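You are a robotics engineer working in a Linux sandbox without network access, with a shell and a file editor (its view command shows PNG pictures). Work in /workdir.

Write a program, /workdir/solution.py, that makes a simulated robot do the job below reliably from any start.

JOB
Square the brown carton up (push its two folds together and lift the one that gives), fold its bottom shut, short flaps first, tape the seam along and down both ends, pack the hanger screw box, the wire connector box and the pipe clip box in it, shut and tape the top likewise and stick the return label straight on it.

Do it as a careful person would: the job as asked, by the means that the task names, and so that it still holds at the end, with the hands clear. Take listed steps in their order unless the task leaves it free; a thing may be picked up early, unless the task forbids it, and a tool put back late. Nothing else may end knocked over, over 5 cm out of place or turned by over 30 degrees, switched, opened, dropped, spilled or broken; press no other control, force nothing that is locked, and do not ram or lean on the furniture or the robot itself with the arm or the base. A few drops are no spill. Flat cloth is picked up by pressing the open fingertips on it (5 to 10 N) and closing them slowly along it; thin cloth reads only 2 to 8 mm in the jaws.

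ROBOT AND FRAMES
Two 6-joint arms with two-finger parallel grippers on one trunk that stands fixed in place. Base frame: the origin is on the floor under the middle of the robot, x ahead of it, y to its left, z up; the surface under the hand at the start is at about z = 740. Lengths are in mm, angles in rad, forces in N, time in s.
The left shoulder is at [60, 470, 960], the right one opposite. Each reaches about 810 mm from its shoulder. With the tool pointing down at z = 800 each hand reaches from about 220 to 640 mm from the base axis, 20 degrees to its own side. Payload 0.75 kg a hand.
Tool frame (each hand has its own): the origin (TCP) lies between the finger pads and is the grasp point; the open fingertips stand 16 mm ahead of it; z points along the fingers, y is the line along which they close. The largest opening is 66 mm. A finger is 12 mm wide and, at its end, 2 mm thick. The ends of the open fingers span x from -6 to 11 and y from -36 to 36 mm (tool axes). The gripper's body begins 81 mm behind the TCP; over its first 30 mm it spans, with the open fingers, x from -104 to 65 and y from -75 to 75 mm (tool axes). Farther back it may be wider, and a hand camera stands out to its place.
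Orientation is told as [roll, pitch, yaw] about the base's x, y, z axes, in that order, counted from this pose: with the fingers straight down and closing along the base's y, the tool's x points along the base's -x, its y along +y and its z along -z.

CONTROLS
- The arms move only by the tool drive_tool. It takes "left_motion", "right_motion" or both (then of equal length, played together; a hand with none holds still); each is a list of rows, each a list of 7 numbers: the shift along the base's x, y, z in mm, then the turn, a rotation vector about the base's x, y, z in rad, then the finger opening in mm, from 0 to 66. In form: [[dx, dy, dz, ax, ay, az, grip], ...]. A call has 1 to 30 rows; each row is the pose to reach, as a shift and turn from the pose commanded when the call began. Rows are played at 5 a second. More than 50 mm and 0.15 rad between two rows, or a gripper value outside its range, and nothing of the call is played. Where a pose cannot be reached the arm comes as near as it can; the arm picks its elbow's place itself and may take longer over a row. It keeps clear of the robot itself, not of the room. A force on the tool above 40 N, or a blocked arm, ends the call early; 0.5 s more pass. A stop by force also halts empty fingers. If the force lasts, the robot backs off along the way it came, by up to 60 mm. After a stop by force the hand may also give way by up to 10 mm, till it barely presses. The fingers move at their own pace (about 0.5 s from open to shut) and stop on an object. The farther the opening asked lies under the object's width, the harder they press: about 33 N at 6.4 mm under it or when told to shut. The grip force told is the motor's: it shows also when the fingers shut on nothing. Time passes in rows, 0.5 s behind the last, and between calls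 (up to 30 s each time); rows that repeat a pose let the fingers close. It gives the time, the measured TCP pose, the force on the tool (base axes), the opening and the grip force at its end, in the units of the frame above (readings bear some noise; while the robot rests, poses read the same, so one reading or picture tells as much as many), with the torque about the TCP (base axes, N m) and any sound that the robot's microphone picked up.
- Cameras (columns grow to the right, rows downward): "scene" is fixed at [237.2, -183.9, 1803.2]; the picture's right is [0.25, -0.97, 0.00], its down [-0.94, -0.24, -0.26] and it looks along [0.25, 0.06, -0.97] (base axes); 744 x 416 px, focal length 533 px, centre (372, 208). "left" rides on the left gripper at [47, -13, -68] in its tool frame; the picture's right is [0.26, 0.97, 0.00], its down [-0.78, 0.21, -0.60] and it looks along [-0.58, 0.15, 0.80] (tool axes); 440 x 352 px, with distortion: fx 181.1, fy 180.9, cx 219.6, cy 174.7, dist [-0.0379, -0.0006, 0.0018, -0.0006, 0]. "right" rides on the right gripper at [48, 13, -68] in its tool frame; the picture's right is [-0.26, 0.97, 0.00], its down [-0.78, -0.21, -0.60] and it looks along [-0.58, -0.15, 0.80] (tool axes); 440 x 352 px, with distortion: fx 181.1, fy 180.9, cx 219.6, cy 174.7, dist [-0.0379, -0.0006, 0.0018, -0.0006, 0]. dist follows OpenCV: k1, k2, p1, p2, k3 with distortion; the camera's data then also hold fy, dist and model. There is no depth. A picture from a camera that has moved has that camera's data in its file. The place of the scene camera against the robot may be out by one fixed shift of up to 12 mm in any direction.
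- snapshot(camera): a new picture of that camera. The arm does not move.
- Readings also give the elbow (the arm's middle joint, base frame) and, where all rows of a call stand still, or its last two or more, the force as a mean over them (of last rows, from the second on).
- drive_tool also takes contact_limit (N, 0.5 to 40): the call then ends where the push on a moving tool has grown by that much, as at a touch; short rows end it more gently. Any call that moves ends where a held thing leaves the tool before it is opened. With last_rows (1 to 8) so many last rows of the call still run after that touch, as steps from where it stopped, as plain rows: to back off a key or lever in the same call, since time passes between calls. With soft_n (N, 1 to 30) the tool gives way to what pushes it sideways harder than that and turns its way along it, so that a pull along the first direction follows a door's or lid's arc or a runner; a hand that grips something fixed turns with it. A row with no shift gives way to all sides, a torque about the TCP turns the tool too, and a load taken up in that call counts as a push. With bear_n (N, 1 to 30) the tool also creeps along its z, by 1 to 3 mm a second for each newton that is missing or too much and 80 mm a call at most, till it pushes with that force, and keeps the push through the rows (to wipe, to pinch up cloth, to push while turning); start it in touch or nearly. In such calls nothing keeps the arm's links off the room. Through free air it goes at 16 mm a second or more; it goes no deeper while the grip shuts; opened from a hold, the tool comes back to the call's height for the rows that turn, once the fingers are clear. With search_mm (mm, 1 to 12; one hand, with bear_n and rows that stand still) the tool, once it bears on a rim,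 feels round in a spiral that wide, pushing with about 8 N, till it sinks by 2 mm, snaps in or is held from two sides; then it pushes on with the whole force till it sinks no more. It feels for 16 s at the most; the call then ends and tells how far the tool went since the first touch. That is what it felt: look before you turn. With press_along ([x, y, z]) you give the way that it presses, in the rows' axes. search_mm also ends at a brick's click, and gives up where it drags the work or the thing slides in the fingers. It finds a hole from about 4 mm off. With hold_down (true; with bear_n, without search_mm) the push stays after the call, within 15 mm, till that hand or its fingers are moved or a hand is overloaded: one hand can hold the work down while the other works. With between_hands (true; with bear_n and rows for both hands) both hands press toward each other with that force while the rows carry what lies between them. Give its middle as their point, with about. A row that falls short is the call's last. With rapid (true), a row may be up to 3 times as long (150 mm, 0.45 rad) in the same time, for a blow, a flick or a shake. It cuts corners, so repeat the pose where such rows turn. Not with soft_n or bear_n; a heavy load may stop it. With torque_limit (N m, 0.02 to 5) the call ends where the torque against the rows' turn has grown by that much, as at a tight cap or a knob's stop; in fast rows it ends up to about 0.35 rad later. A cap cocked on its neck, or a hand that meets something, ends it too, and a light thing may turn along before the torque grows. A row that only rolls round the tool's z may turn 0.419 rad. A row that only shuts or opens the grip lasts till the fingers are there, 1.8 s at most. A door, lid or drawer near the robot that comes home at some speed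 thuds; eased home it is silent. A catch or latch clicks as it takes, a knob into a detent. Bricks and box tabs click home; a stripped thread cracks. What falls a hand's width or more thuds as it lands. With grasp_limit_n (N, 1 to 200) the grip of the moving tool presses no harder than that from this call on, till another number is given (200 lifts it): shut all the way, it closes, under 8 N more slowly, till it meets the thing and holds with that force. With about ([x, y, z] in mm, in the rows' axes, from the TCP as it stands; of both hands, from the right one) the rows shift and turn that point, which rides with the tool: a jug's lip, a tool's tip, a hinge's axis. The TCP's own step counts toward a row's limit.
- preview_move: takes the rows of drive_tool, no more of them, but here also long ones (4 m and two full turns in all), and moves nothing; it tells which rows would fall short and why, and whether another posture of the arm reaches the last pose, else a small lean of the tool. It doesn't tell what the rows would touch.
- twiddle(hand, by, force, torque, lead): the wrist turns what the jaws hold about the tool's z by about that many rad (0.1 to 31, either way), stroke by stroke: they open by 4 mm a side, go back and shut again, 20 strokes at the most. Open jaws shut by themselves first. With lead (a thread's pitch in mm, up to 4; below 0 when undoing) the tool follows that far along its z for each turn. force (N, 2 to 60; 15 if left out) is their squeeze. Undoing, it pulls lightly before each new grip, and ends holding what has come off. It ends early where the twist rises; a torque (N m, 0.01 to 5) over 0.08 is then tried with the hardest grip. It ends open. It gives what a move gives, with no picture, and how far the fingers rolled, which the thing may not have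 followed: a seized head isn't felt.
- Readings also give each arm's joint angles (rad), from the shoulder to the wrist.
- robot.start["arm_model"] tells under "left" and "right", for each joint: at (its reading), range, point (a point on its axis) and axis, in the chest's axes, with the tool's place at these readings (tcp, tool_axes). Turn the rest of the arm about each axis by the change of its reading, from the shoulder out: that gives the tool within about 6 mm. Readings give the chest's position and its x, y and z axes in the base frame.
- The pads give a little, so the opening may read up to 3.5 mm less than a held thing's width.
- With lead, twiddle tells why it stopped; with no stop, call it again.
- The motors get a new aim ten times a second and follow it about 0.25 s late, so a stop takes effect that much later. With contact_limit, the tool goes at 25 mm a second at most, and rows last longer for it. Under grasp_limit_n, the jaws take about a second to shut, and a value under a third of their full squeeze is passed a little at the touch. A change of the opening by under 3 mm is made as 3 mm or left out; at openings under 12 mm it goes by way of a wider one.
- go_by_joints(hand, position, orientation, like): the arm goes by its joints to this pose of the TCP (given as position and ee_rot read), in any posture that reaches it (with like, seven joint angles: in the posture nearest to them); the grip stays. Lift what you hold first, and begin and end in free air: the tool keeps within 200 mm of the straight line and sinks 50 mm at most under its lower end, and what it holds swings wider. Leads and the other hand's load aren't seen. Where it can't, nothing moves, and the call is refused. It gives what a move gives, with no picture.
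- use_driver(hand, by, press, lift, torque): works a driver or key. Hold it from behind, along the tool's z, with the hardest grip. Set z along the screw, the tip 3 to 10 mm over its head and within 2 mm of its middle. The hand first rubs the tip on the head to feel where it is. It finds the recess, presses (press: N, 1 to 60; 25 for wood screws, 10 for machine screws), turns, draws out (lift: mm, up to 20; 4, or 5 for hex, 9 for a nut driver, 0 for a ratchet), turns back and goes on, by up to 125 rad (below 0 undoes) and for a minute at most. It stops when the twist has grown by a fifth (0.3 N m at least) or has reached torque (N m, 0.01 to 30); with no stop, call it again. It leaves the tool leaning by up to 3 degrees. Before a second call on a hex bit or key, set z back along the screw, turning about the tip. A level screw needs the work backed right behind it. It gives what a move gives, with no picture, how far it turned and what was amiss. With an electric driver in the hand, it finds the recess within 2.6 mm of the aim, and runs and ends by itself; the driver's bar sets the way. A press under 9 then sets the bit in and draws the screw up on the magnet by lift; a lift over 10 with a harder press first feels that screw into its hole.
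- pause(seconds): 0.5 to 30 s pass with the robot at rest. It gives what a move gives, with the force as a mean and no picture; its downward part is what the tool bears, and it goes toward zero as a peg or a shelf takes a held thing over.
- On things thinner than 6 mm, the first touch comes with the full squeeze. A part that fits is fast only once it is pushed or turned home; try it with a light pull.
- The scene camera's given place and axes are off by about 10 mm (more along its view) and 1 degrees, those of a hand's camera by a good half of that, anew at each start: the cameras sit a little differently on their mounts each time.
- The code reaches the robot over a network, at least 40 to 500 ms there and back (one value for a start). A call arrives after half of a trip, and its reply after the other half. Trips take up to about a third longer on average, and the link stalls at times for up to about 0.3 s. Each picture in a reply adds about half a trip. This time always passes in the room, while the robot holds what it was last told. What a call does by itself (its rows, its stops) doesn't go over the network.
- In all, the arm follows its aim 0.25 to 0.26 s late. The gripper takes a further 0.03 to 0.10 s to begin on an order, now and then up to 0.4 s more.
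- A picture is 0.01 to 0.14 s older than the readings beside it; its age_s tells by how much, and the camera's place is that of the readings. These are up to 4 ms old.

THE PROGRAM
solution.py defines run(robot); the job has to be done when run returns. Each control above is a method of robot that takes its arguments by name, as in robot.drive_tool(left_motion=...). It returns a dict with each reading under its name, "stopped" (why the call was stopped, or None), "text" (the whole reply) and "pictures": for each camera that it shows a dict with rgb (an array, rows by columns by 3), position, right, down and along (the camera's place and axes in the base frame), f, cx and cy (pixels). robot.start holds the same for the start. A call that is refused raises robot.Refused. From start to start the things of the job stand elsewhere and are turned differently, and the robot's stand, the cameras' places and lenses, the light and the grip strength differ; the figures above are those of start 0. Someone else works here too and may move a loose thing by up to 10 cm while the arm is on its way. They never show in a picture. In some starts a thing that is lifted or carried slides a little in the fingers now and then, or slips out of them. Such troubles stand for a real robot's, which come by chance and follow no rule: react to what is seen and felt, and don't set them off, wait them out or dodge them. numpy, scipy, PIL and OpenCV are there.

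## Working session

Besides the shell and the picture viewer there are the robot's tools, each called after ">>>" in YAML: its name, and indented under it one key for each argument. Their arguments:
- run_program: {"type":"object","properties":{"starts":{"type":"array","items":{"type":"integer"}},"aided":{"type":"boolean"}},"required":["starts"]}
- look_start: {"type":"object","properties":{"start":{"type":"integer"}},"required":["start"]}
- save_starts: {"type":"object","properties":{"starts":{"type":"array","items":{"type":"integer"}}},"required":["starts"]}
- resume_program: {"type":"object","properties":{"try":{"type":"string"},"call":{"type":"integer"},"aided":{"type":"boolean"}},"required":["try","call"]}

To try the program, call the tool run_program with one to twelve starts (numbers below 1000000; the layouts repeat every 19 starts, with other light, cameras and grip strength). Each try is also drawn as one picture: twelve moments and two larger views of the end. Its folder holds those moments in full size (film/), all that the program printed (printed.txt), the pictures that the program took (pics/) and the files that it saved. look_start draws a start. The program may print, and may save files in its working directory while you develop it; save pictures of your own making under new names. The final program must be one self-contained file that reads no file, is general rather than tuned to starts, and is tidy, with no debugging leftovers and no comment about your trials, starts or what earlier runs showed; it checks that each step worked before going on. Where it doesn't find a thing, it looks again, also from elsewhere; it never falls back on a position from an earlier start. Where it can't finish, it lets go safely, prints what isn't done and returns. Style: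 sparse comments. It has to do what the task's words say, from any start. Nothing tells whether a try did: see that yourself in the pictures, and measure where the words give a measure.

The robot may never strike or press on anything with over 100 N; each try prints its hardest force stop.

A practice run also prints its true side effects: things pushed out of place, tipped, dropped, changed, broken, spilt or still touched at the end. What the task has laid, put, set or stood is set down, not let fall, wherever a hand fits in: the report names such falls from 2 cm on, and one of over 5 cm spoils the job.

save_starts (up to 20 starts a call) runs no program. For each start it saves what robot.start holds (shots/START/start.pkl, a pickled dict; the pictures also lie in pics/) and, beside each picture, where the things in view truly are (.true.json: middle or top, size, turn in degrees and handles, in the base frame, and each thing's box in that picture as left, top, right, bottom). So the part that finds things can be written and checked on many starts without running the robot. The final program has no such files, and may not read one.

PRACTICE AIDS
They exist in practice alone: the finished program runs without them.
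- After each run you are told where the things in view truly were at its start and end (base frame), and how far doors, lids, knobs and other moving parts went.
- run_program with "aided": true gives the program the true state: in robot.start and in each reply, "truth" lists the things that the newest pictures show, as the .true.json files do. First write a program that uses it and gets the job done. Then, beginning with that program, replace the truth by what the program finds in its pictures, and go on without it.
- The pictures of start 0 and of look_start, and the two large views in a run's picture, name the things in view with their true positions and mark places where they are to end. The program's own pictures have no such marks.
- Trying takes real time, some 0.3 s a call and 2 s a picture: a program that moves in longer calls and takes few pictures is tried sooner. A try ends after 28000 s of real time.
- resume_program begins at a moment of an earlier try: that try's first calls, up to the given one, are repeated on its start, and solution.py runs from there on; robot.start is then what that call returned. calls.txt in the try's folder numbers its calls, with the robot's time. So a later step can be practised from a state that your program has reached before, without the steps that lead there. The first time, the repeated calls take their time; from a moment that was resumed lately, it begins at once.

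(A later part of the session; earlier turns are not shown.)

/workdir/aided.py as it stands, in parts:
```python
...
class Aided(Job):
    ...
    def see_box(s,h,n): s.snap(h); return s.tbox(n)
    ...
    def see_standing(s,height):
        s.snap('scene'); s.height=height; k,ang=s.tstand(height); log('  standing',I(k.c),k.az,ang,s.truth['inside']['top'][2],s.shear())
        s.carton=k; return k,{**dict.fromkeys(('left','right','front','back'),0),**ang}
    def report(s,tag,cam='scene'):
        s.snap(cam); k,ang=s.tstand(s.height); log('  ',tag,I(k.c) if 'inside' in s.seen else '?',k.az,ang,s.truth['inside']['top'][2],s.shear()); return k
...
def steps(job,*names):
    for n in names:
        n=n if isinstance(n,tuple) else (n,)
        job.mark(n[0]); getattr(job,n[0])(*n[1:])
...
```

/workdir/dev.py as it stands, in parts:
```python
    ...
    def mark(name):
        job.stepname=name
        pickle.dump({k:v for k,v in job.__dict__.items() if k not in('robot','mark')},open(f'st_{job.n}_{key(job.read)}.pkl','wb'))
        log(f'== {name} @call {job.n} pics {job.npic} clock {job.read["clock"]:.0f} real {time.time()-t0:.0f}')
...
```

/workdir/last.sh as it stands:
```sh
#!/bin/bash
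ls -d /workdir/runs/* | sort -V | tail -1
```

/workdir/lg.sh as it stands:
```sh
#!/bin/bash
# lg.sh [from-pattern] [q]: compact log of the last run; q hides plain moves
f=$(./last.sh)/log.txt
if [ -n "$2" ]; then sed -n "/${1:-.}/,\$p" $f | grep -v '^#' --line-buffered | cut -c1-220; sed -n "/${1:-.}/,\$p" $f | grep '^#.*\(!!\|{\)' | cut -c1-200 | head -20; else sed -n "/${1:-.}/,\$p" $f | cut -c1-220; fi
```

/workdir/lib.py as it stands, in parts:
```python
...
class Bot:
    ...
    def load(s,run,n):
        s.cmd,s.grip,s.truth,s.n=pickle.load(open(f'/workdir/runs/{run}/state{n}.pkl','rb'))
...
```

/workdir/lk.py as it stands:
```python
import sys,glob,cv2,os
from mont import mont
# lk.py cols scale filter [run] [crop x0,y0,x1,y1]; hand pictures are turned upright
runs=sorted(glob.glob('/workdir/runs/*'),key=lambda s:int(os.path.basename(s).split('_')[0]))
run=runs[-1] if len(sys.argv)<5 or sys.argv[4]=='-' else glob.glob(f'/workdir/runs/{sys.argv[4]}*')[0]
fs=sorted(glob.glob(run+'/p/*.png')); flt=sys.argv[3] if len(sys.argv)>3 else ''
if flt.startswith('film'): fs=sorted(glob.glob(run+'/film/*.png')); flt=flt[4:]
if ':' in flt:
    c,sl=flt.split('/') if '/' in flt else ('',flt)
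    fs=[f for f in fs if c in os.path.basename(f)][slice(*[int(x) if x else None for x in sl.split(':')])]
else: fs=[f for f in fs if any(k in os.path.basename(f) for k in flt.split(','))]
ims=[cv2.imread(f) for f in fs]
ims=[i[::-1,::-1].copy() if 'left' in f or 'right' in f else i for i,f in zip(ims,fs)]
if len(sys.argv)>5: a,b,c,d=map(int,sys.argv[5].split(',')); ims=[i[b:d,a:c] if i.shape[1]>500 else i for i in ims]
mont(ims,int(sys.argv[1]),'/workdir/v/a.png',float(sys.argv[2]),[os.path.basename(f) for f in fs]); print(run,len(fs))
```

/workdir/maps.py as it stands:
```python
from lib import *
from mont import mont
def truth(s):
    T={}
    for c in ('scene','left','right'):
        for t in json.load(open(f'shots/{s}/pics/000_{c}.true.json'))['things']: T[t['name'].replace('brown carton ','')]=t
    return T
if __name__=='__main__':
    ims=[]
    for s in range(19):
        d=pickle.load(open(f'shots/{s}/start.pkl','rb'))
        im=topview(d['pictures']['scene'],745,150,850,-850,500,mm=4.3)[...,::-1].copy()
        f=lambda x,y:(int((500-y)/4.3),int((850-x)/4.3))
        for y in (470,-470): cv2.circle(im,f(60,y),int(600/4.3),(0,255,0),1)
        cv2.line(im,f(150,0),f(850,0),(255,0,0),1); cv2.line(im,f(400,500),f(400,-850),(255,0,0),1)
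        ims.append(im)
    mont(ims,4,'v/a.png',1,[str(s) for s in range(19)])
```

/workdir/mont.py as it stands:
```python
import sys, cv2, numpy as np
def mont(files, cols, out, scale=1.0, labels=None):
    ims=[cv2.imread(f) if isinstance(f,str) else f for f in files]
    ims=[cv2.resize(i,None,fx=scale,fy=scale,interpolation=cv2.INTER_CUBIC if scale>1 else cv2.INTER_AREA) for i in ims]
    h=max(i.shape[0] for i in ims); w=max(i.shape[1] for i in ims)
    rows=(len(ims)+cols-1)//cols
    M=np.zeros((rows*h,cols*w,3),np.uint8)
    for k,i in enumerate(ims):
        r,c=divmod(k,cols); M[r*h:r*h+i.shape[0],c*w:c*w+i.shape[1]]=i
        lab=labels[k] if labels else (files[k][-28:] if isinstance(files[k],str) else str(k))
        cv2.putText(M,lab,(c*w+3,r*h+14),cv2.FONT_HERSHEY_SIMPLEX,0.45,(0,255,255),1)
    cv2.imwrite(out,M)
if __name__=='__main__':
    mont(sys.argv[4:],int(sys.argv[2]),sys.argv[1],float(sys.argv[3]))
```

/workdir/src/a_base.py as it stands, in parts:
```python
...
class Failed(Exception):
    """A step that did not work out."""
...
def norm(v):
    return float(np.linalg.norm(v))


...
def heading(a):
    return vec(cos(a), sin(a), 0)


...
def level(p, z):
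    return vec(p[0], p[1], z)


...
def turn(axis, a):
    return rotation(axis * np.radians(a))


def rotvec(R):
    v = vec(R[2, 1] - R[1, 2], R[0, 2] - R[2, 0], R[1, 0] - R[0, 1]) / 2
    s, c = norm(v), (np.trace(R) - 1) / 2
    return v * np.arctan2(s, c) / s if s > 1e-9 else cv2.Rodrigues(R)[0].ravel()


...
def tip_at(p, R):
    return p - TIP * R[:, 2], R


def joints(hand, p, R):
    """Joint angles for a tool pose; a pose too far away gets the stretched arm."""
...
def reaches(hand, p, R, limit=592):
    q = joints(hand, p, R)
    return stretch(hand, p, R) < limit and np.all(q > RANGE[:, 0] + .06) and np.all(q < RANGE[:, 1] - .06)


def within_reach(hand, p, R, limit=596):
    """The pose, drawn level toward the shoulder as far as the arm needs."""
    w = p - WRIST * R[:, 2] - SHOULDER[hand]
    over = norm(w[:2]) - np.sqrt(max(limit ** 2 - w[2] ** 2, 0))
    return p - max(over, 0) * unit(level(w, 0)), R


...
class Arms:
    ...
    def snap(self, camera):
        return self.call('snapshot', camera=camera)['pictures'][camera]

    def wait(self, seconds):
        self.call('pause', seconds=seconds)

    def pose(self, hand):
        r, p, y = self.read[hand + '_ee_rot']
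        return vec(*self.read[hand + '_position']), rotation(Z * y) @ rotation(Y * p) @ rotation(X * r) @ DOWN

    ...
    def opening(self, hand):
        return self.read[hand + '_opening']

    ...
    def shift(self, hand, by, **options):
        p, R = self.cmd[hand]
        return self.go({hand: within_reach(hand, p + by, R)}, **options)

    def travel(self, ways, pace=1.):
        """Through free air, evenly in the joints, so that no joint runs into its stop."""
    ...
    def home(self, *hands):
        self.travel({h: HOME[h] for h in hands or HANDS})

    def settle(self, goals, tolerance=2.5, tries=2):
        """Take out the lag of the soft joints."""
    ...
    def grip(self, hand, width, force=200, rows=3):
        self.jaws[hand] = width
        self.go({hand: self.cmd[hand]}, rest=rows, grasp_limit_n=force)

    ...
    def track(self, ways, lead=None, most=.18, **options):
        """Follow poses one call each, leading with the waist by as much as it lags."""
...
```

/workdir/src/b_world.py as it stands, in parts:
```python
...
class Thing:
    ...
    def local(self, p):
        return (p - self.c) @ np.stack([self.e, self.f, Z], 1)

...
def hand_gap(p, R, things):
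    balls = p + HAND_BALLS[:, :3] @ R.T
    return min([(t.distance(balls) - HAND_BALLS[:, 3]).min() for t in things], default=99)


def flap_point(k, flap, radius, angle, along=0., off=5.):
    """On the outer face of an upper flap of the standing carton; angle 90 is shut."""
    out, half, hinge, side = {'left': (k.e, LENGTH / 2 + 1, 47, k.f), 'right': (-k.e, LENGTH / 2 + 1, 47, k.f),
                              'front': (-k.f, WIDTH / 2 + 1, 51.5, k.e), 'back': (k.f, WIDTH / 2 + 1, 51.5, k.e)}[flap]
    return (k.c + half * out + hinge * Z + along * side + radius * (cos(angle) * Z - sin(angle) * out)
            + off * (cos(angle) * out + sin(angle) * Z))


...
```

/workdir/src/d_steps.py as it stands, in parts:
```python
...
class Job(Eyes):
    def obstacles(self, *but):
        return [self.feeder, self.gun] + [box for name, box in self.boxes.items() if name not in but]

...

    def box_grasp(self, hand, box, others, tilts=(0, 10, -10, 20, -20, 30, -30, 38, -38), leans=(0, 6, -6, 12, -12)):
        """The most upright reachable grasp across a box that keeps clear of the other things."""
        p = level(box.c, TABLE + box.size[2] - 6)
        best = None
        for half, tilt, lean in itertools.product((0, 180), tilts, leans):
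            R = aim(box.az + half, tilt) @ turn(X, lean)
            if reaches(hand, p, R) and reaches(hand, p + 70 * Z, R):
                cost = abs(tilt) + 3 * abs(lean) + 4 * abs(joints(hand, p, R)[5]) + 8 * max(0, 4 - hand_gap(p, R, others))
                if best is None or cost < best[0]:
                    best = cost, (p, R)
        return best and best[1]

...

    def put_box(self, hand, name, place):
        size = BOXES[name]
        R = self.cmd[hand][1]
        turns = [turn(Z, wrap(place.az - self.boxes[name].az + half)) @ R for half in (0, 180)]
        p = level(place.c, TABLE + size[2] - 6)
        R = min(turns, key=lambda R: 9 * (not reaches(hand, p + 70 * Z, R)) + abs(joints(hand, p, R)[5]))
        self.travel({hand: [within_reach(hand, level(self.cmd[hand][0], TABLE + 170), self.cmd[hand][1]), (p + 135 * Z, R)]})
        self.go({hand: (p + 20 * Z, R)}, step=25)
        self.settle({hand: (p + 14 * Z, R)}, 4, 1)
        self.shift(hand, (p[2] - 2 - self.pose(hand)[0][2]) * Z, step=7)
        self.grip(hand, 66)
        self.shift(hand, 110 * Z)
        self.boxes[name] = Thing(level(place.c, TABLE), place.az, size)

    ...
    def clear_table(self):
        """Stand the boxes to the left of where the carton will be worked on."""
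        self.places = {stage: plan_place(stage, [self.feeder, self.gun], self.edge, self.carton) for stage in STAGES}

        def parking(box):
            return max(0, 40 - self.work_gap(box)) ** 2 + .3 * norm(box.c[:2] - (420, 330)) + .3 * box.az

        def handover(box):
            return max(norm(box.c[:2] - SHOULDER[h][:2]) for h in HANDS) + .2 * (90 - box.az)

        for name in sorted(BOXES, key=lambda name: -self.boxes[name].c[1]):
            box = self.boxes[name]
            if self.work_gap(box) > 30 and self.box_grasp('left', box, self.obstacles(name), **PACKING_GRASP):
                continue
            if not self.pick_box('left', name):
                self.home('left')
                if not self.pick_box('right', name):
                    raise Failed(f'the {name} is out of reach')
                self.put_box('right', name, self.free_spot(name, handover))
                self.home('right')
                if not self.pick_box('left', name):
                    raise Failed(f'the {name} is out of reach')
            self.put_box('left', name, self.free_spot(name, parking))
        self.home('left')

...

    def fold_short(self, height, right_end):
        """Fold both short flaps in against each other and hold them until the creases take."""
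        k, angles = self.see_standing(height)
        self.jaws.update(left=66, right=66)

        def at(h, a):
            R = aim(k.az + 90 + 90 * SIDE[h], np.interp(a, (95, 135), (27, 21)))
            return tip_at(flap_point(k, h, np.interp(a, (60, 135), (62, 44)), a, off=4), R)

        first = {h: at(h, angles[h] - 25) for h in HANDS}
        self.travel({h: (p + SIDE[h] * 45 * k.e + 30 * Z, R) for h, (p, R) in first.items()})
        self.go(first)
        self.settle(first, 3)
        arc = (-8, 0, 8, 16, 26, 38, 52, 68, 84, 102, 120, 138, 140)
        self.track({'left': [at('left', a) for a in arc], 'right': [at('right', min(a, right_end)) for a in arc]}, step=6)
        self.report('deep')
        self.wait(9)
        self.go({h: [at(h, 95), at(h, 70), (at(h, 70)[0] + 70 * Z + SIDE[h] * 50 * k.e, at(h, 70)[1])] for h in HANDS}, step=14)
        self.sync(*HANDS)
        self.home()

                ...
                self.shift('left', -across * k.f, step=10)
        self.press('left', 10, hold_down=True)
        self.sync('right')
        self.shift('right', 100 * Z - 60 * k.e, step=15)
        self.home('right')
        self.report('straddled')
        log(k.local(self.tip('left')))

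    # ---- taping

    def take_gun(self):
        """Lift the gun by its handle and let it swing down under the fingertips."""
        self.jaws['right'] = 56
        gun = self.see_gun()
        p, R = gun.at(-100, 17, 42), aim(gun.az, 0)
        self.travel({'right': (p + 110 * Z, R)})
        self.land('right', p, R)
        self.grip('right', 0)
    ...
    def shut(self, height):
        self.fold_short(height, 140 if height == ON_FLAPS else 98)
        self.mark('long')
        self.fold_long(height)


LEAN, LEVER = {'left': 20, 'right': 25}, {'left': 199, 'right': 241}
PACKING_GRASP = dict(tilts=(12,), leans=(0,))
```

View /workdir/v/a.png

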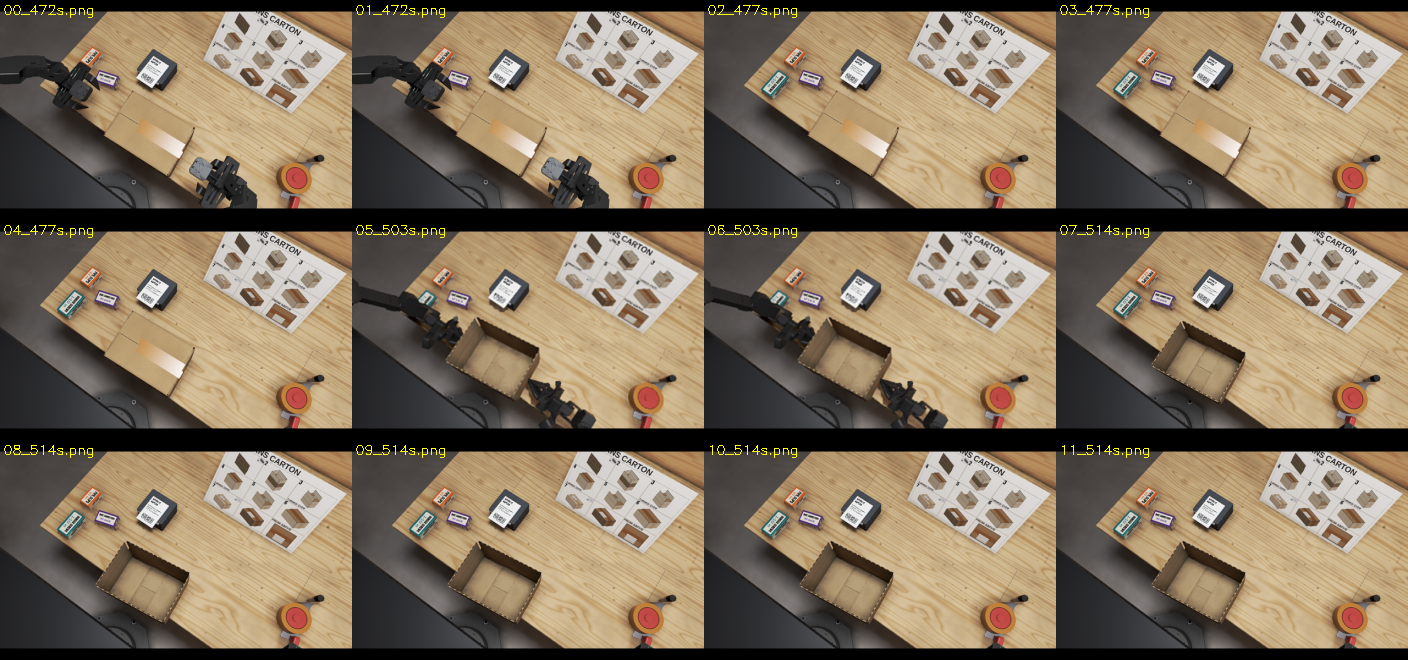

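```bash
cd /workdir; python3 - <<'E'
s=open('src/d_steps.py').read()
a=s.index("    def box_grasp("); b=s.index("    def put_box(")
s=s[:a]+'''    def box_grasp(self, hand, name, packing=False):
        """The most upright reachable grasp across a box that keeps clear of the other things, or the one for packing."""
        box, best = self.boxes[name], None
        tilts, leans, ahead = (0, 10, -10, 20, -20, 30, -30, 38, -38), (0, 6, -6, 12, -12), 0
        if packing:
            tilts, leans, ahead = [PACKING[name]['tilt']], [0], PACKING[name]['ahead']
        for half, tilt, lean in itertools.product((0, 180), tilts, leans):
            p = level(box.c + ahead * heading(box.az + half), TABLE + box.size[2] - GRIP_DEPTH)
            R = aim(box.az + half, tilt) @ turn(X, lean)
            if reaches(hand, p, R) and reaches(hand, p + 70 * Z, R):
                gap = hand_gap(p, R, self.obstacles(name))
                cost = abs(tilt) + 3 * abs(lean) + 4 * abs(joints(hand, p, R)[5]) + 8 * max(0, 4 - gap)
                if (best is None or cost < best[0]) and (gap > 0 or not packing):
                    best = cost, (p, R)
        return best and best[1]

    def pick_box(self, hand, name, packing=False):
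        """Lift a box; gives the height of the tool over its underside."""
        self.jaws[hand] = 66
        for _ in range(4):
            grasp = self.box_grasp(hand, name, packing)
            if grasp is None:
                return None
            p, R = grasp
            self.travel({hand: [within_reach(hand, p + 150 * Z, R), (p + 55 * Z, R)]})
            self.settle({hand: (p + 55 * Z, R)}, tries=1)
            box = self.boxes[name] = self.see_box(hand, name)
            grasp = self.box_grasp(hand, name, packing)
            if grasp is None or norm(grasp[0] - p) > 25 or norm(rotvec(grasp[1] @ R.T)) > .5:
                continue
            p, R = grasp
            self.go({hand: (p + 28 * Z + self.cmd[hand][0] - self.pose(hand)[0], R)}, step=20)
            self.settle({hand: (p + 28 * Z, R)}, 1.5)
            self.shift(hand, -28 * Z, step=10)
            self.settle({hand: (p, R)}, 4, 1)
            self.grip(hand, 0, 20, 5)
            height = self.pose(hand)[0][2] - TABLE
            self.shift(hand, 70 * Z, step=20)
            if self.opening(hand) > box.size[1] - 9:
                return height
            self.grip(hand, 66)
        raise Failed(f'the {name} could not be picked up')

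'''+s[b:]
s=s.replace("TABLE + size[2] - 6)","TABLE + size[2] - GRIP_DEPTH)")
s=s.replace("self.box_grasp('left', box, self.obstacles(name), **PACKING_GRASP)","self.box_grasp('left', name, True)")
s=s.replace("    # ---- taping\n",'''    # ---- packing

    def spread_flaps(self):
        """Bend the long flaps outward, so that they let the hand in."""
        k, _ = self.see_standing(ON_BOTTOM)
        self.jaws.update(left=0, right=0)

        def at(h, a):
            R = aim(k.az + 90 + 90 * SIDE[h] - np.interp(a, (-70, -10), (25 * (h == 'right'), 0)), 22)
            return tip_at(flap_point(k, 'front' if h == 'left' else 'back', 56, a, 10 * SIDE[h], -5), R)

        first = {h: at(h, 22) for h in HANDS}
        self.travel({h: [(p + 75 * Z + SIDE[h] * 90 * k.e, R), (p + 60 * Z, R)] for h, (p, R) in first.items()})
        self.go(first, step=20)
        self.settle(first, 3)
        self.track({h: [at(h, a) for a in (5, -10, -25, -40, -54, -66, -76)] for h in HANDS}, step=7)
        self.report('spread')
        self.wait(6)
        self.go({h: [at(h, -35), (at(h, -35)[0] + 100 * Z + SIDE[h] * 60 * k.e, at(h, -35)[1])] for h in HANDS}, step=20)
        self.home()

    def pack_box(self, name):
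        plan = PACKING[name]
        k, _ = self.see_standing(ON_BOTTOM)
        height = self.pick_box('left', name, True)
        R = aim(k.az + plan['az'], plan['tilt'])
        floor = TABLE + 2 * CARD + plan['on'] + height

        def at(e, z):
            return within_reach('left', level(k.at(e) + plan['ahead'] * heading(k.az + plan['az']), z), R)

        self.travel({'left': [within_reach('left', level(self.cmd['left'][0], ON_BOTTOM + 230), self.cmd['left'][1]),
                              at(plan['e'] / 2 + 90, ON_BOTTOM + 230), at(plan['e'] / 2, ON_BOTTOM + 200)]})
        for e, z in (plan['e'] / 2, ON_BOTTOM + 110), (plan['e'] / 2, floor + 60), (plan['e'], floor + 50), (plan['e'], floor + 12):
            self.shift('left', at(e, z)[0] - self.pose('left')[0], step=20)
            log('   at', k.local(self.pose('left')[0]))
            self.snap('scene')
        self.shift('left', (floor - 3 - self.pose('left')[0][2]) * Z, step=7)
        self.snap('scene')
        self.grip('left', 66)
        self.go({'left': [at(plan['e'] / 2, floor + 75), at(plan['e'] / 2, ON_BOTTOM + 200)]}, step=22)
        del self.boxes[name]
        self.home('left')

    def pack(self):
        for name in PACKING:
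            self.mark(name)
            self.pack_box(name)

    # ---- taping
''')
s=s.replace("PACKING_GRASP = dict(tilts=(12,), leans=(0,))","""GRIP_DEPTH = 3
PACKING = {'hanger screw box': dict(e=-56, on=0, az=180, tilt=20, ahead=-12),
           'wire connector box': dict(e=56, on=0, az=180, tilt=4, ahead=17),
           'pipe clip box': dict(e=0, on=40, az=-90, tilt=12, ahead=0)}""")
s=s.replace("self.fold_short(height, 140 if height == ON_FLAPS else 98)","self.fold_short(height, 140 if height == ON_FLAPS else 132)")
s=s.replace("def fold_short(self, height, right_end)","def fold_short(self, height, end)").replace("self.track({'left': [at('left', a) for a in arc], 'right': [at('right', min(a, right_end)) for a in arc]}, step=6)","self.track({h: [at(h, min(a, end)) for a in arc] for h in HANDS}, step=6)")
open('src/d_steps.py','w').write(s)
E
cat > cfg.py <<'E'
exec(open('/workdir/aided.py').read())
def main(job):
    steps(job,'spread_flaps','pack'); job.see_standing(ON_BOTTOM)
E
```

```text
(no output)
```

>>> resume_program:
  try: "077_start5"
  call: 314
  aided: true

```text
start 5: the program ran to its end; ended at 641 s after 89 calls; force stops 0; side effects: rt carton back top is still touched; picture: runs/078_start5/film.png
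truly, at the start (base frame, mm): hanger screw box middle [398.0, 162.0, 760.0], turned 84.0 degrees; brown carton inside top [475.0, -165.0, 828.0], turned -90.0 degrees; wire connector box middle [503.0, 227.0, 760.0], turned -74.0 degrees; pipe clip box middle [512.0, 92.0, 758.0], turned 139.0 degrees; return label middle [620.0, 80.0, 815.0], turned -90.0 degrees; brown carton left bottom flap middle [430.0, -130.0, 749.0], turned to 0.0 degrees (shut 90.0, open 0.0); brown carton front bottom flap middle [426.0, -165.0, 742.0], turned to 0.0 degrees (shut 90.0, open 0.0); brown carton left wall middle [520.0, -130.0, 749.0], turned to 2.0 degrees (shut 90.0, open 0.0); brown carton back bottom flap middle [426.0, -335.0, 752.0], turned to 0.0 degrees (shut 90.0, open 0.0); brown carton back wall middle [520.0, -335.0, 752.0], turned to 178.0 degrees (shut 90.0, open 0.0); brown carton left top flap middle [610.0, -130.0, 749.0], turned to 0.0 degrees (shut 90.0, open 0.0); brown carton front top flap middle [614.0, -165.0, 742.0], turned to 0.0 degrees (shut 90.0, open 0.0); label feeder middle [646.0, 80.0, 777.0], turned -90.0 degrees; brown carton back top flap middle [614.0, -335.0, 752.0], turned to 0.0 degrees (shut 90.0, open 0.0)
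truly, at the end (base frame, mm): brown carton middle [386.0, -81.0, 811.0], turned -82.0 degrees; hanger screw box middle [328.0, -155.0, 768.0], turned 100.0 degrees; wire connector box middle [304.0, -45.0, 760.0], turned -83.0 degrees; pipe clip box middle [300.0, -80.0, 799.0], turned -171.0 degrees; return label middle [620.0, 80.0, 815.0], turned -90.0 degrees; brown carton right top flap middle [295.0, -211.0, 878.0], turned to 0.2 degrees (shut 90.0, open 0.0); brown carton right wall middle [321.0, -211.0, 792.0], turned to 92.1 degrees (shut 90.0, open 0.0); red tape gun middle [549.0, -590.0, 769.0], turned 10.0 degrees; brown carton front top flap middle [387.0, -77.0, 900.0], turned to -37.5 degrees (shut 90.0, open 0.0)
truly, parts that move: brown carton left bottom flap turns from 90 (shut) to 0 (open) degrees: 0 at the start, 0 to 90 on the way, 89.9 at the end; brown carton front bottom flap turns from 90 (shut) to 0 (open) degrees: 0 at the start, 0 to 90.2 on the way, 90.1 at the end; brown carton left wall turns from 90 (shut) to 0 (open) degrees: 2 at the start, 2 to 92.1 on the way, 92.1 at the end; brown carton back bottom flap turns from 90 (shut) to 0 (open) degrees: 0 at the start, 0 to 90.3 on the way, 90.1 at the end; brown carton back wall turns from 90 (shut) to 0 (open) degrees: 178 at the start, 87.9 to 178 on the way, 87.9 at the end; brown carton left top flap turns from 90 (shut) to 0 (open) degrees: 0 at the start, 0 to 1.3 on the way, 0.6 at the end; brown carton front top flap turns from 90 (shut) to 0 (open) degrees: 0 at the start, -55.6 to 0 on the way, -37.5 at the end; brown carton back top flap turns from 90 (shut) to 0 (open) degrees: 0 at the start, -31.4 to 1.1 on the way, -10.9 at the end
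```

```bash
cd /workdir; ./lg.sh | tail -100; python3 lk.py 6 0.7 scene - 100,60,480,400
```

```text
== spread_flaps @call 314 pics 70 clock 514 real 0
  standing (372,-75,795) 97.0 {'right': 0.9, 'front': 1.1} 748.0 [92.1]
#316 L(309,-65,973) lag(1,-2,-2) F(-7,13,-4) g0 R(431,-87,967) lag(3,4,4) F(-11,-9,-1) g0
#317 L(311,-66,919) lag(-1,-1,-7) F(0,-2,5) g0 R(435,-85,916) lag(-1,1,-4) F(2,2,5) g0
#318 L(312,-66,907) lag(-2,-2,-3) F(3,-6,2) g0 R(434,-84,909) lag(-1,2,-1) F(4,2,3) g0
#319 L(310,-66,906) lag(-3,-2,2) F(3,-6,0) g0 R(434,-84,908) lag(-1,3,2) F(3,2,2) g0
#320 L(302,-62,906) lag(-8,-7,11) F(2,2,-4) g0 R(442,-80,913) lag(7,-2,3) F(-14,-10,-1) g0
#321 L(290,-66,907) lag(-18,-8,10) F(12,-17,-0) g0 R(455,-76,914) lag(13,-7,3) F(-18,-10,-1) g0
#322 L(275,-68,904) lag(-27,-10,10) F(14,-17,-1) g0 R(467,-74,913) lag(20,-15,2) F(-18,-8,0) g0
#323 L(264,-70,902) lag(-37,-12,6) F(14,-15,0) g0 R(481,-74,907) lag(24,-20,0) F(-20,-8,3) g0
#324 L(256,-72,899) lag(-49,-13,-1) F(15,-11,2) g0 R(498,-80,898) lag(22,-19,-0) F(-13,-4,5) g0
#325 L(192,-87,892) lag(-3,-1,-4) F(1,-6,3) g0 R(523,-97,890) lag(2,1,-1) F(-1,-2,2) g0
#326 L(226,-78,887) lag(-2,0,-7) F(0,-2,4) g0 R(512,-79,882) lag(-1,3,-2) F(2,2,5) g0
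   spread (318,-93,795) 100.0 {'left': 0.6, 'right': 0.9, 'back': -37.9, 'front': -11.9} 745.0 [92.1]
#329 L(252,-16,1005) lag(-2,3,5) F(6,-13,1) g0 R(494,-138,991) lag(-1,2,19) F(1,0,-6) g0
#330 L(295,468,1099) lag(-5,2,-9) F(7,-0,4) g0 R(294,-468,1092) lag(-4,-2,-2) F(8,-0,4) g0
== pack @call 330 pics 72 clock 545 real 32
== hanger screw box @call 330 pics 72 clock 545 real 32
  standing (318,-93,795) 100.0 {'right': 0.9, 'front': -11.9} 745.0 [92.1]
#332 L(400,330,844) lag(-2,-0,-12) F(1,0,5) g66
#333 L(397,330,832) lag(-1,0,-12) F(2,-1,3) g66
#335 L(396,331,805) lag(-2,0,-12) F(2,-1,3) g66
#336 L(395,331,777) lag(-1,-0,-11) F(1,-0,4) g66
#337 L(395,333,775) lag(-1,-2,-10) F(-0,0,3) g55
#338 L(387,336,832) lag(7,-5,3) F(0,1,-13) g55
#339 L(314,-93,989) lag(-0,-1,6) F(-8,17,-9) g55
#340 L(321,-108,910) lag(-1,-3,1) F(0,-1,0) g55
   at [-15.    0.4 114.7]
#342 L(321,-107,844) lag(-1,-4,1) F(1,-1,1) g55
   at [-14.3   0.3  48.7]
#344 L(322,-129,827) lag(0,-5,7) F(-9,21,-2) g55
   at [-36.4  -2.4  31.9]
#346 L(327,-136,814) lag(-3,-0,-12) F(-1,4,6) g55
   at [-44.1   1.2  18.5]
#348 L(339,-140,807) lag(-15,3,-39) F(3,0,22) g54
#350 L(339,-142,804) lag(-16,5,-36) F(1,0,18) g66
#351 L(315,-94,997) lag(-1,-0,-2) F(-8,16,-5) g66
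#352 L(294,468,1097) lag(-4,2,-7) F(8,1,4) g66
== wire connector box @call 352 pics 79 clock 575 real 74
  standing (318,-94,795) 99.0 {'right': 0.2, 'back': -38.0} 744.0 [92.1]
#354 L(507,210,843) lag(0,0,-11) F(2,-1,3) g66
#355 L(507,211,830) lag(1,0,-10) F(2,-1,3) g66
#357 L(505,214,802) lag(3,-3,-6) F(-9,4,2) g66
#358 L(508,210,802) lag(3,-3,-3) F(-1,1,1) g66
#359 L(509,210,801) lag(2,-1,1) F(9,-4,-2) g66
#360 L(511,208,782) lag(-1,-0,-8) F(0,-1,5) g66
#361 L(507,212,776) lag(-0,-1,-7) F(-4,2,2) g66
#362 L(506,212,774) lag(1,-2,-6) F(1,-0,3) g51
#363 L(502,215,825) lag(5,-4,14) F(2,-1,-7) g51
#364 L(297,-38,997) lag(-1,-1,-2) F(-2,5,-1) g51
#365 L(308,-64,905) lag(-1,-4,-2) F(-5,10,-1) g51
   at [ 30.8  -5.  109.8]
#367 L(313,-75,842) lag(-1,-4,-2) F(-7,14,1) g51
   at [19.5 -2.4 47.3]
#369 L(309,-55,817) lag(2,-4,14) F(12,-24,-4) g51
   at [39.8 -2.8 21.8]
#371 L(312,-57,809) lag(1,-3,-0) F(1,-2,0) g51
   at [37.2  0.3 13.8]
#373 L(313,-59,786) lag(1,-1,-7) F(1,-3,3) g51
#375 L(313,-59,786) lag(1,-1,-7) F(-5,10,0) g66
#376 L(299,-40,986) lag(-3,1,10) F(6,-14,2) g66
#377 L(293,468,1098) lag(-3,2,-8) F(5,0,6) g66
== pipe clip box @call 377 pics 86 clock 609 real 119
  standing (318,-94,795) 99.0 {'right': 0.2, 'back': -37.9} 744.0 [92.1]
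#379 L(545,345,838) lag(0,-0,-10) F(2,-1,4) g66
#380 L(546,344,828) lag(-0,0,-9) F(1,-2,4) g66
#382 L(542,346,799) lag(1,-1,-8) F(-0,0,4) g66
#383 L(543,345,797) lag(1,-0,-4) F(6,-3,1) g66
#384 L(542,344,796) lag(2,1,1) F(8,-2,-3) g66
#385 L(544,343,778) lag(0,2,-9) F(-0,-1,4) g66
#386 L(544,345,774) lag(-1,2,-10) F(2,0,4) g66
#387 L(544,346,773) lag(-1,1,-9) F(-5,1,5) g49
#388 L(535,349,824) lag(8,-2,10) F(1,-0,-8) g49
#389 L(295,-39,998) lag(2,2,-3) F(-4,8,-2) g49
#390 L(308,-62,904) lag(1,-2,-3) F(-7,16,-2) g49
   at [ 33.4  -5.1 109.4]
#392 L(311,-69,883) lag(-1,-1,-5) F(-0,-0,3) g49
   at [26.  -3.2 88.1]
#394 L(311,-71,871) lag(-3,-2,-4) F(2,-4,2) g49
   at [23.6 -3.  75.8]
#396 L(311,-76,834) lag(-3,-2,-4) F(0,1,2) g49
   at [18.5 -3.7 38.5]
#398 L(312,-77,821) lag(-4,-1,-7) F(5,-14,8) g49
#400 L(308,-75,810) lag(-0,-4,4) F(6,-14,0) g66
#401 L(297,-39,981) lag(-1,1,14) F(2,-6,-4) g66
#402 L(294,468,1101) lag(-5,2,-11) F(6,0,5) g66
  standing (318,-94,795) 99.0 {'right': 0.2, 'back': -37.5} 744.0 [92.1]
== end @call 403 pics 94 clock 640 real 163
/workdir/runs/078_start5 21
```

View /workdir/v/a.png

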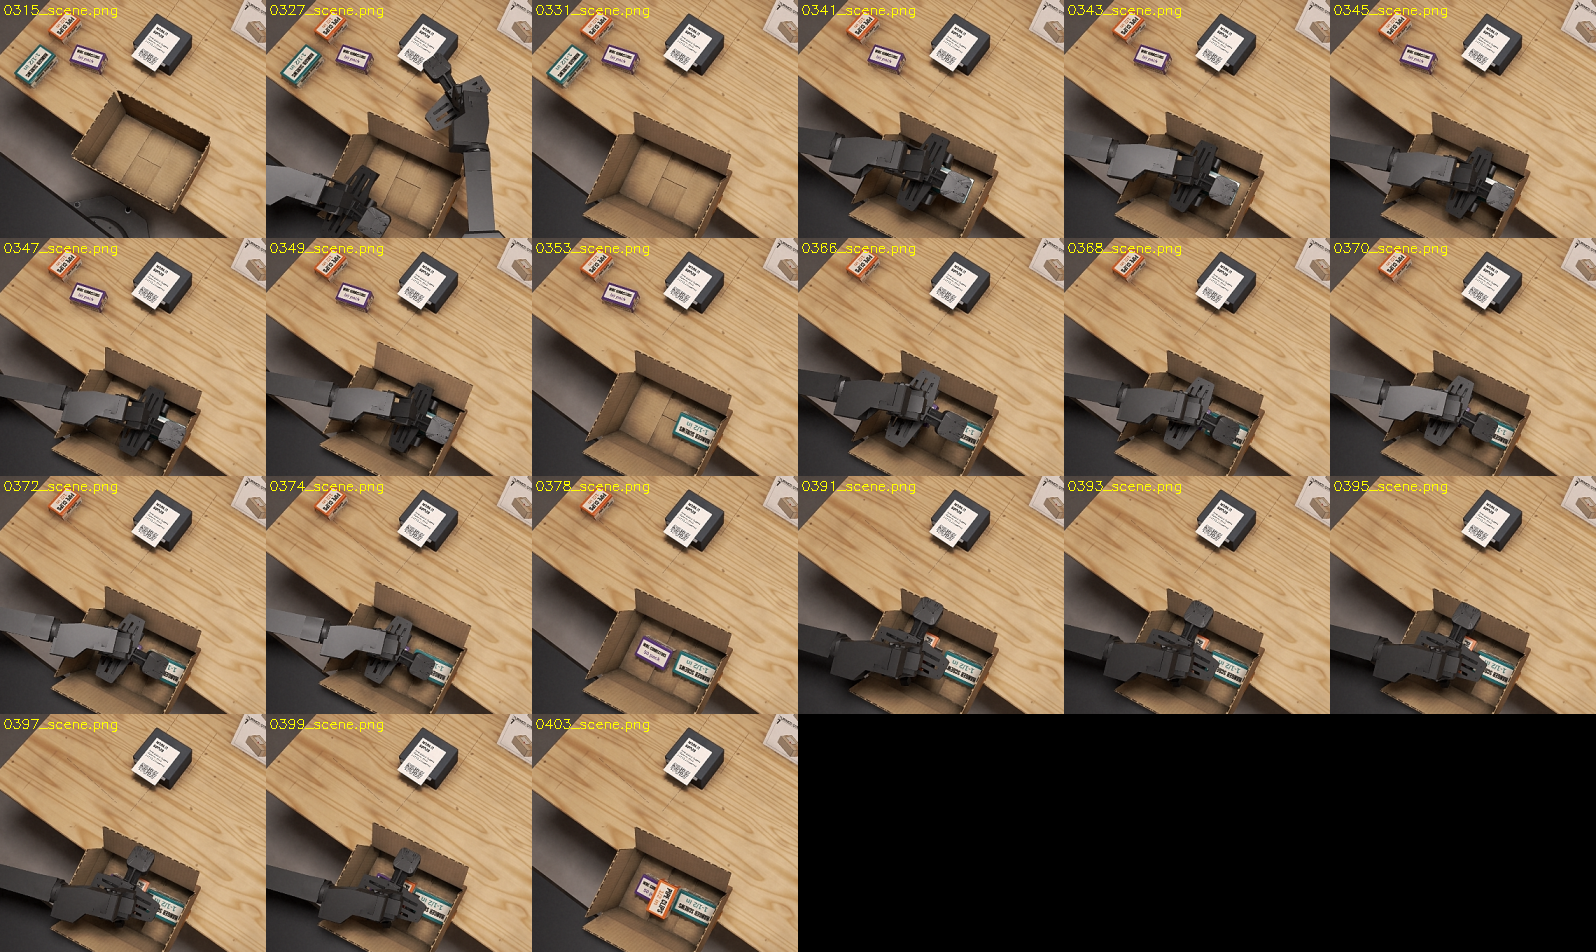

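```bash
cd /workdir; cat tplan.py; cat lib.py; ls shots/8 shots/8/pics 2>/dev/null; python3 -c "
import json,glob
for t in json.load(open(glob.glob('shots/8/**/*scene.true.json',recursive=True)[0])): print(t)" | cut -c1-330 | head -30
```

```text
import dev, numpy as np
S=dev.load()
from maps import truth
EDGE=[298,280,234,282,270,300,188,220,330,290,280,342,304,302,276,274,214,284,318]
LEFT=[336,438,452,328,242,496,302,248,370,404,330,428,344,388,388,338,326,340,464]
def things(T):
    l=T['return label']; a=l['yaw']+90
    fe=S.Thing(S.vec(*l['centre'])+14*S.heading(a),a,(145,118,75))
    g=T['red tape gun']; gun=S.Thing(g['centre'],g['yaw'],S.GUN)
    return fe,gun
if __name__=='__main__':
  for s in range(19):
    T=truth(s)
    if 'red tape gun' not in T: print(s,'nogun'); T['red tape gun']=dict(centre=[500,-650,770],yaw=10)
    th=things(T); t=T['inside']; now=S.Thing(S.vec(*t['top'])+45*S.heading(t['yaw']+90),t['yaw']+180)
    out=f"{s:2d} edge {EDGE[s]} now {now.c[:2].round()} {now.az:.0f} |"
    for st in S.STAGES:
        k=S.plan_place(st,th,EDGE[s],now); n=S.STAGES[st]
        gap=S.zone_gaps(k.c[None],k.az,n['free'],S.outlines(th))[0]
        re=[max(S.norm(k.at(*w)-S.SHOULDER[h]) for w in n[h]) for h in S.HANDS]
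        out+=f" {k.c[0]:.0f},{k.c[1]:.0f},{k.az:.0f} gap {gap:.0f} re {re[0]:.0f} {re[1]:.0f} ov {k.c[0]-EDGE[s]-89-120*abs(S.cos(k.az)):.0f} |"
    print(out)
import numpy as np, json, pickle, cv2, os
from scipy.spatial.transform import Rotation as Rot
np.set_printoptions(precision=2, suppress=True, linewidth=200)
R0=np.diag([-1.,1,-1]); HANDS=('left','right')
V=lambda *a: np.array(a,float)
X,Y,Z=np.eye(3)
def unit(v): v=np.asarray(v,float); return v/np.linalg.norm(v)
def rv(a): return Rot.from_rotvec(np.array(a,float)).as_matrix()
def rlog(R): return Rot.from_matrix(R).as_rotvec()
def rpy(r,p,y): return Rot.from_euler('xyz',[r,p,y]).as_matrix()@R0
def erot(R): return Rot.from_matrix(R@R0).as_euler('xyz')
def frame(z,x=None,y=None):
    z=unit(z)
    if y is None:
        x=unit(x-z*np.dot(x,z)); y=np.cross(z,x)
    else:
        y=unit(y-z*np.dot(y,z)); x=np.cross(y,z)
    return np.stack([x,y,z],1)
def hd(a): return V(np.cos(a),np.sin(a),0)
LIM=np.array([[-3.054,3.054],[-1.815,1.2217],[.035,3.1067],[-3.054,3.054],[-1.8326,2.199],[-3.054,3.054]])
LU=np.hypot(300,60); AU=np.arctan2(60,300)
MIR=np.diag([1.,-1,1])
def ik(h,p,R,flip=False):
    if h=='left': p=MIR@p; R=MIR@R@MIR
    w=p-199.7*R[:,2]-V(60,-470,960)
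    q1=np.arctan2(w[1],w[0]); r=np.hypot(w[0],w[1]); d=np.hypot(r,w[2])
    if d>LU+300-.01: return None
    a=np.arctan2(r,w[2])
    u=a-np.arccos((d*d+LU*LU-9e4)/(2*d*LU)); f=a+np.arccos((d*d+9e4-LU*LU)/(600*d))
    q2=u-AU; q3=f-q2
    M=(rv(Z*q1)@rv(Y*f)).T@R
    q5=np.arccos(np.clip(M[2,2],-1,1)); q4=np.arctan2(M[1,2],M[0,2]); q6=np.arctan2(M[2,1],-M[2,0])
    q=V(q1,q2,q3,q4,q5,q6)
    if flip: q[3]-=np.pi*np.sign(q4); q[4]=-q5; q[5]-=np.pi*np.sign(q6)
    return q
def margin(h,p,R):
    q=ik(h,p,R)
    return -9 if q is None else float(np.min(np.minimum(q-LIM[:,0],LIM[:,1]-q)))
class Bot:
    def __init__(s,robot):
        s.robot=robot; s.r=robot.start; s.f=open('log.txt','a'); s.truth={}; s.n=0; s.rec=[]
        s.take(s.r)
        s.cmd={h:s.pose(h) for h in HANDS}; s.grip={h:66. if s.r[h+'_gripper_force']<3 and s.r[h+'_opening']>60 else (0. if s.r[h+'_gripper_force']>3 else s.r[h+'_opening']) for h in HANDS}
    def log(s,*a): print(*a,file=s.f,flush=True)
    def take(s,r):
        if 'left_position' in r: s.r=r
        if 'truth' in r:
            for t in r['truth']: s.truth[t['name'].replace('brown carton ','')]=t
            s.seen=[t['name'].replace('brown carton ','') for t in r['truth']]
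        return r
    def pose(s,h): return np.array(s.r[h+'_position']), rpy(*s.r[h+'_ee_rot'])
    def force(s,h): return np.array(s.r[h+'_ft_force'])
    def q(s,h): return np.array(s.r[h+'_joint angles'])[[0,1,3,4,5,6]]
    KN=('clock','stopped','text','pictures','truth','chest position','chest axes')
    def show(s,tag,hands):
        r=s.r
        for h in hands:
            p,R=s.pose(h)
            s.log(f"#{s.n} {tag} {h[0].upper()} p",p.round().astype(int),'e',np.array(r[h+'_ee_rot']),'lag',(s.cmd[h][0]-p).round().astype(int),'F',s.force(h).round().astype(int),'g',r[h+'_opening'],round(r[h+'_gripper_force']))
        ex={k:v for k,v in r.items() if k not in s.KN and not k.startswith(('left_','right_')) and 'joints allow' not in k and 'stop' not in k}
        if r['stopped'] or ex: s.log('   !!',(r['stopped'] or '')[:95],ex or '')
    def snap(s,c):
        s.n+=1
        r=s.take(s.robot.snapshot(camera=c)); return r['pictures'][c]
    def pause(s,t=.5):
        s.n+=1; s.take(s.robot.pause(seconds=t))
    def play(s,paths,tag='',**kw):
        n=max(len(v) for v in paths.values())
        paths={h:list(v)+[v[-1]]*(n-len(v)) for h,v in paths.items()}
        for i in range(0,n,30):
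            args={}
            for h,v in paths.items():
                p0,Ra=s.cmd[h]
                args[h+'_motion']=[[float(x) for x in (*(p-p0),*rlog(R@Ra.T),g)] for p,R,g in v[i:i+30]]
            s.n+=1
            r=s.take(s.robot.drive_tool(**args,**kw))
            bad=r['stopped'] or any('out of reach' in k for k in r)
            for h,v in paths.items():
                p,R,g=v[i:i+30][-1]
                if r['stopped'] and 'as far along' in r['stopped']:
                    way=np.array([s.cmd[h][0]]+[x[0] for x in v[i:i+30]]); q=s.pose(h)[0]
                    t=np.linspace(0,len(way)-1,20*len(way)); W=np.stack([np.interp(t,range(len(way)),way[:,a]) for a in range(3)],1)
                    j=np.argmin(np.linalg.norm(W-q,axis=1)); s.cmd[h]=(W[j],v[i+max(0,int(round(t[j]))-1)][1])
                elif bad or 'soft_n' in kw: s.cmd[h]=s.pose(h)
                elif 'bear_n' in kw:
                    d=unit(kw.get('press_along',R[:,2])); s.cmd[h]=(p+d*((s.pose(h)[0]-p)@d),R)
                else: s.cmd[h]=(p,R)
                s.grip[h]=g
            for h in paths: s.rec.append((s.n,h,bool(bad) or 'bear_n' in kw,s.cmd[h],s.pose(h),s.q(h),s.force(h),np.array(r[h+'_ft_torque'])))
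            pickle.dump(s.rec,open('rec.pkl','wb'))
            if bad or i+30>=n: s.show(tag,paths)
            if bad: return False
        return True
    def go(s,left=None,right=None,v=40,w=.13,tag='',hold=0,**kw):
        ways={h:(x if isinstance(x,list) else [x]) for h,x in (('left',left),('right',right)) if x is not None}
        m=max(len(x) for x in ways.values())
        cur={h:(*s.cmd[h],s.grip[h]) for h in ways}; out={h:[] for h in ways}
        for k in range(m):
            nxt={}
            for h,x in ways.items():
                t=list(x[k]) if k<len(x) else [None]*3
                t+=[None]*(3-len(t)); nxt[h]=tuple(c if a is None else a for a,c in zip(t,cur[h]))
            n=max(1,*[int(np.ceil(max(np.linalg.norm(nxt[h][0]-cur[h][0])/v,np.linalg.norm(rlog(nxt[h][1]@cur[h][1].T))/w))) for h in ways])
            for h in ways:
                a=rlog(nxt[h][1]@cur[h][1].T)
                out[h]+=[(cur[h][0]+(nxt[h][0]-cur[h][0])*j/n,rv(a*j/n)@cur[h][1],nxt[h][2]) for j in range(1,n+1)]
            cur=nxt
        for h in out: out[h]+=[out[h][-1]]*hold
        return s.play(out,tag,**kw)
    def mv(s,h,p=None,R=None,g=None,**kw): return s.go(**{h:(None if p is None else np.array(p,float),R,g)},**kw)
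    def by(s,h,d,**kw): return s.mv(h,s.cmd[h][0]+np.array(d,float),**kw)
    def jump(s,h,p,R,like=None):
        s.n+=1
        kw={} if like is None else dict(like=[float(x) for x in np.insert(like,2,0)])
        s.take(s.robot.go_by_joints(hand=h,position=[float(x) for x in p],orientation=[float(x) for x in erot(R)],**kw))
        s.cmd[h]=(np.array(p,float),R); s.show('jump',[h])
    def save(s): pickle.dump((s.cmd,s.grip,s.truth,s.n),open(f'state{s.n}.pkl','wb'))
    def load(s,run,n):
        s.cmd,s.grip,s.truth,s.n=pickle.load(open(f'/workdir/runs/{run}/state{n}.pkl','rb'))
    def angles(s,tag=''):
        s.log('   ang',tag,' '.join(f"{''.join(w[0] for w in k.split()[:-1])}{'W' if 'wall' in k else ''}={s.truth[k]['now']:.0f}" for k in sorted(s.seen) if 'now' in s.truth[k]))
def project(c,P):
    d=np.asarray(P,float)-c['position']
    z=d@c['along']; x=(d@c['right'])/z; y=(d@c['down'])/z
    if 'dist' in c:
        k1,k2,p1,p2,k3=c['dist']; r2=np.minimum(x*x+y*y,5); k=1+k1*r2+k2*r2*r2+k3*r2**3
        x,y=x*k+2*p1*x*y+p2*(r2+2*x*x),y*k+p1*(r2+2*y*y)+2*p2*x*y
    return np.stack([np.where(z>0,c['cx']+c['f']*x,-1e3),np.where(z>0,c['cy']+c.get('fy',c['f'])*y,-1e3)],-1)
def ray(c,uv):
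    uv=np.asarray(uv,float)
    n=(uv-[c['cx'],c['cy']])/[c['f'],c.get('fy',c['f'])]
    if 'dist' in c:
        n=cv2.undistortPointsIter(n.reshape(-1,1,2),np.eye(3),np.array(c['dist'],float),None,None,(3,30,1e-9)).reshape(uv.shape)
    return n[...,:1]*c['right']+n[...,1:]*c['down']+c['along']
def onz(c,uv,z):
    d=ray(c,uv); return c['position']+d*((z-c['position'][2])/d[...,2:])
def topview(c,z,x0=100,x1=900,y0=-950,y1=550,mm=2):
    xs=np.arange(x1,x0,-mm); ys=np.arange(y1,y0,-mm)
    P=np.stack([*np.meshgrid(xs,ys,indexing='ij'),np.full((len(xs),len(ys)),z)],-1)
    uv=project(c,P).astype(np.float32)
    return cv2.remap(c['rgb'],uv[...,0],uv[...,1],cv2.INTER_CUBIC)
def loadpic(f):
    c={k:(np.array(v) if isinstance(v,list) else v) for k,v in json.load(open(f[:-4]+'.json')).items()}
    c['rgb']=cv2.imread(f)[...,::-1].copy(); return c
def fk(q):
    """right-arm chain; returns TCP, R, and the joints' (axis, point)"""
    p=V(60,-470,960); R=np.eye(3); J=[]
    for a,off,k in zip((Z,Y,Y,Z,Y,Z),(V(0,0,0),V(60,0,300),V(0,0,300),V(0,0,0),V(0,0,0),V(0,0,199.7)),q):
        J.append((R@a,p)); R=R@rv(a*k); p=p+R@off
    return p,R,J
def jac(q):
    p,R,J=fk(q); return np.array([[*np.cross(a,p-o)/1000,*a] for a,o in J]).T
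shots/8:
pics
start.pkl

shots/8/pics:
000_left.json
000_left.png
000_left.true.json
000_right.json
000_right.png
000_right.true.json
000_scene.json
000_scene.png
000_scene.true.json
time_s
things
```

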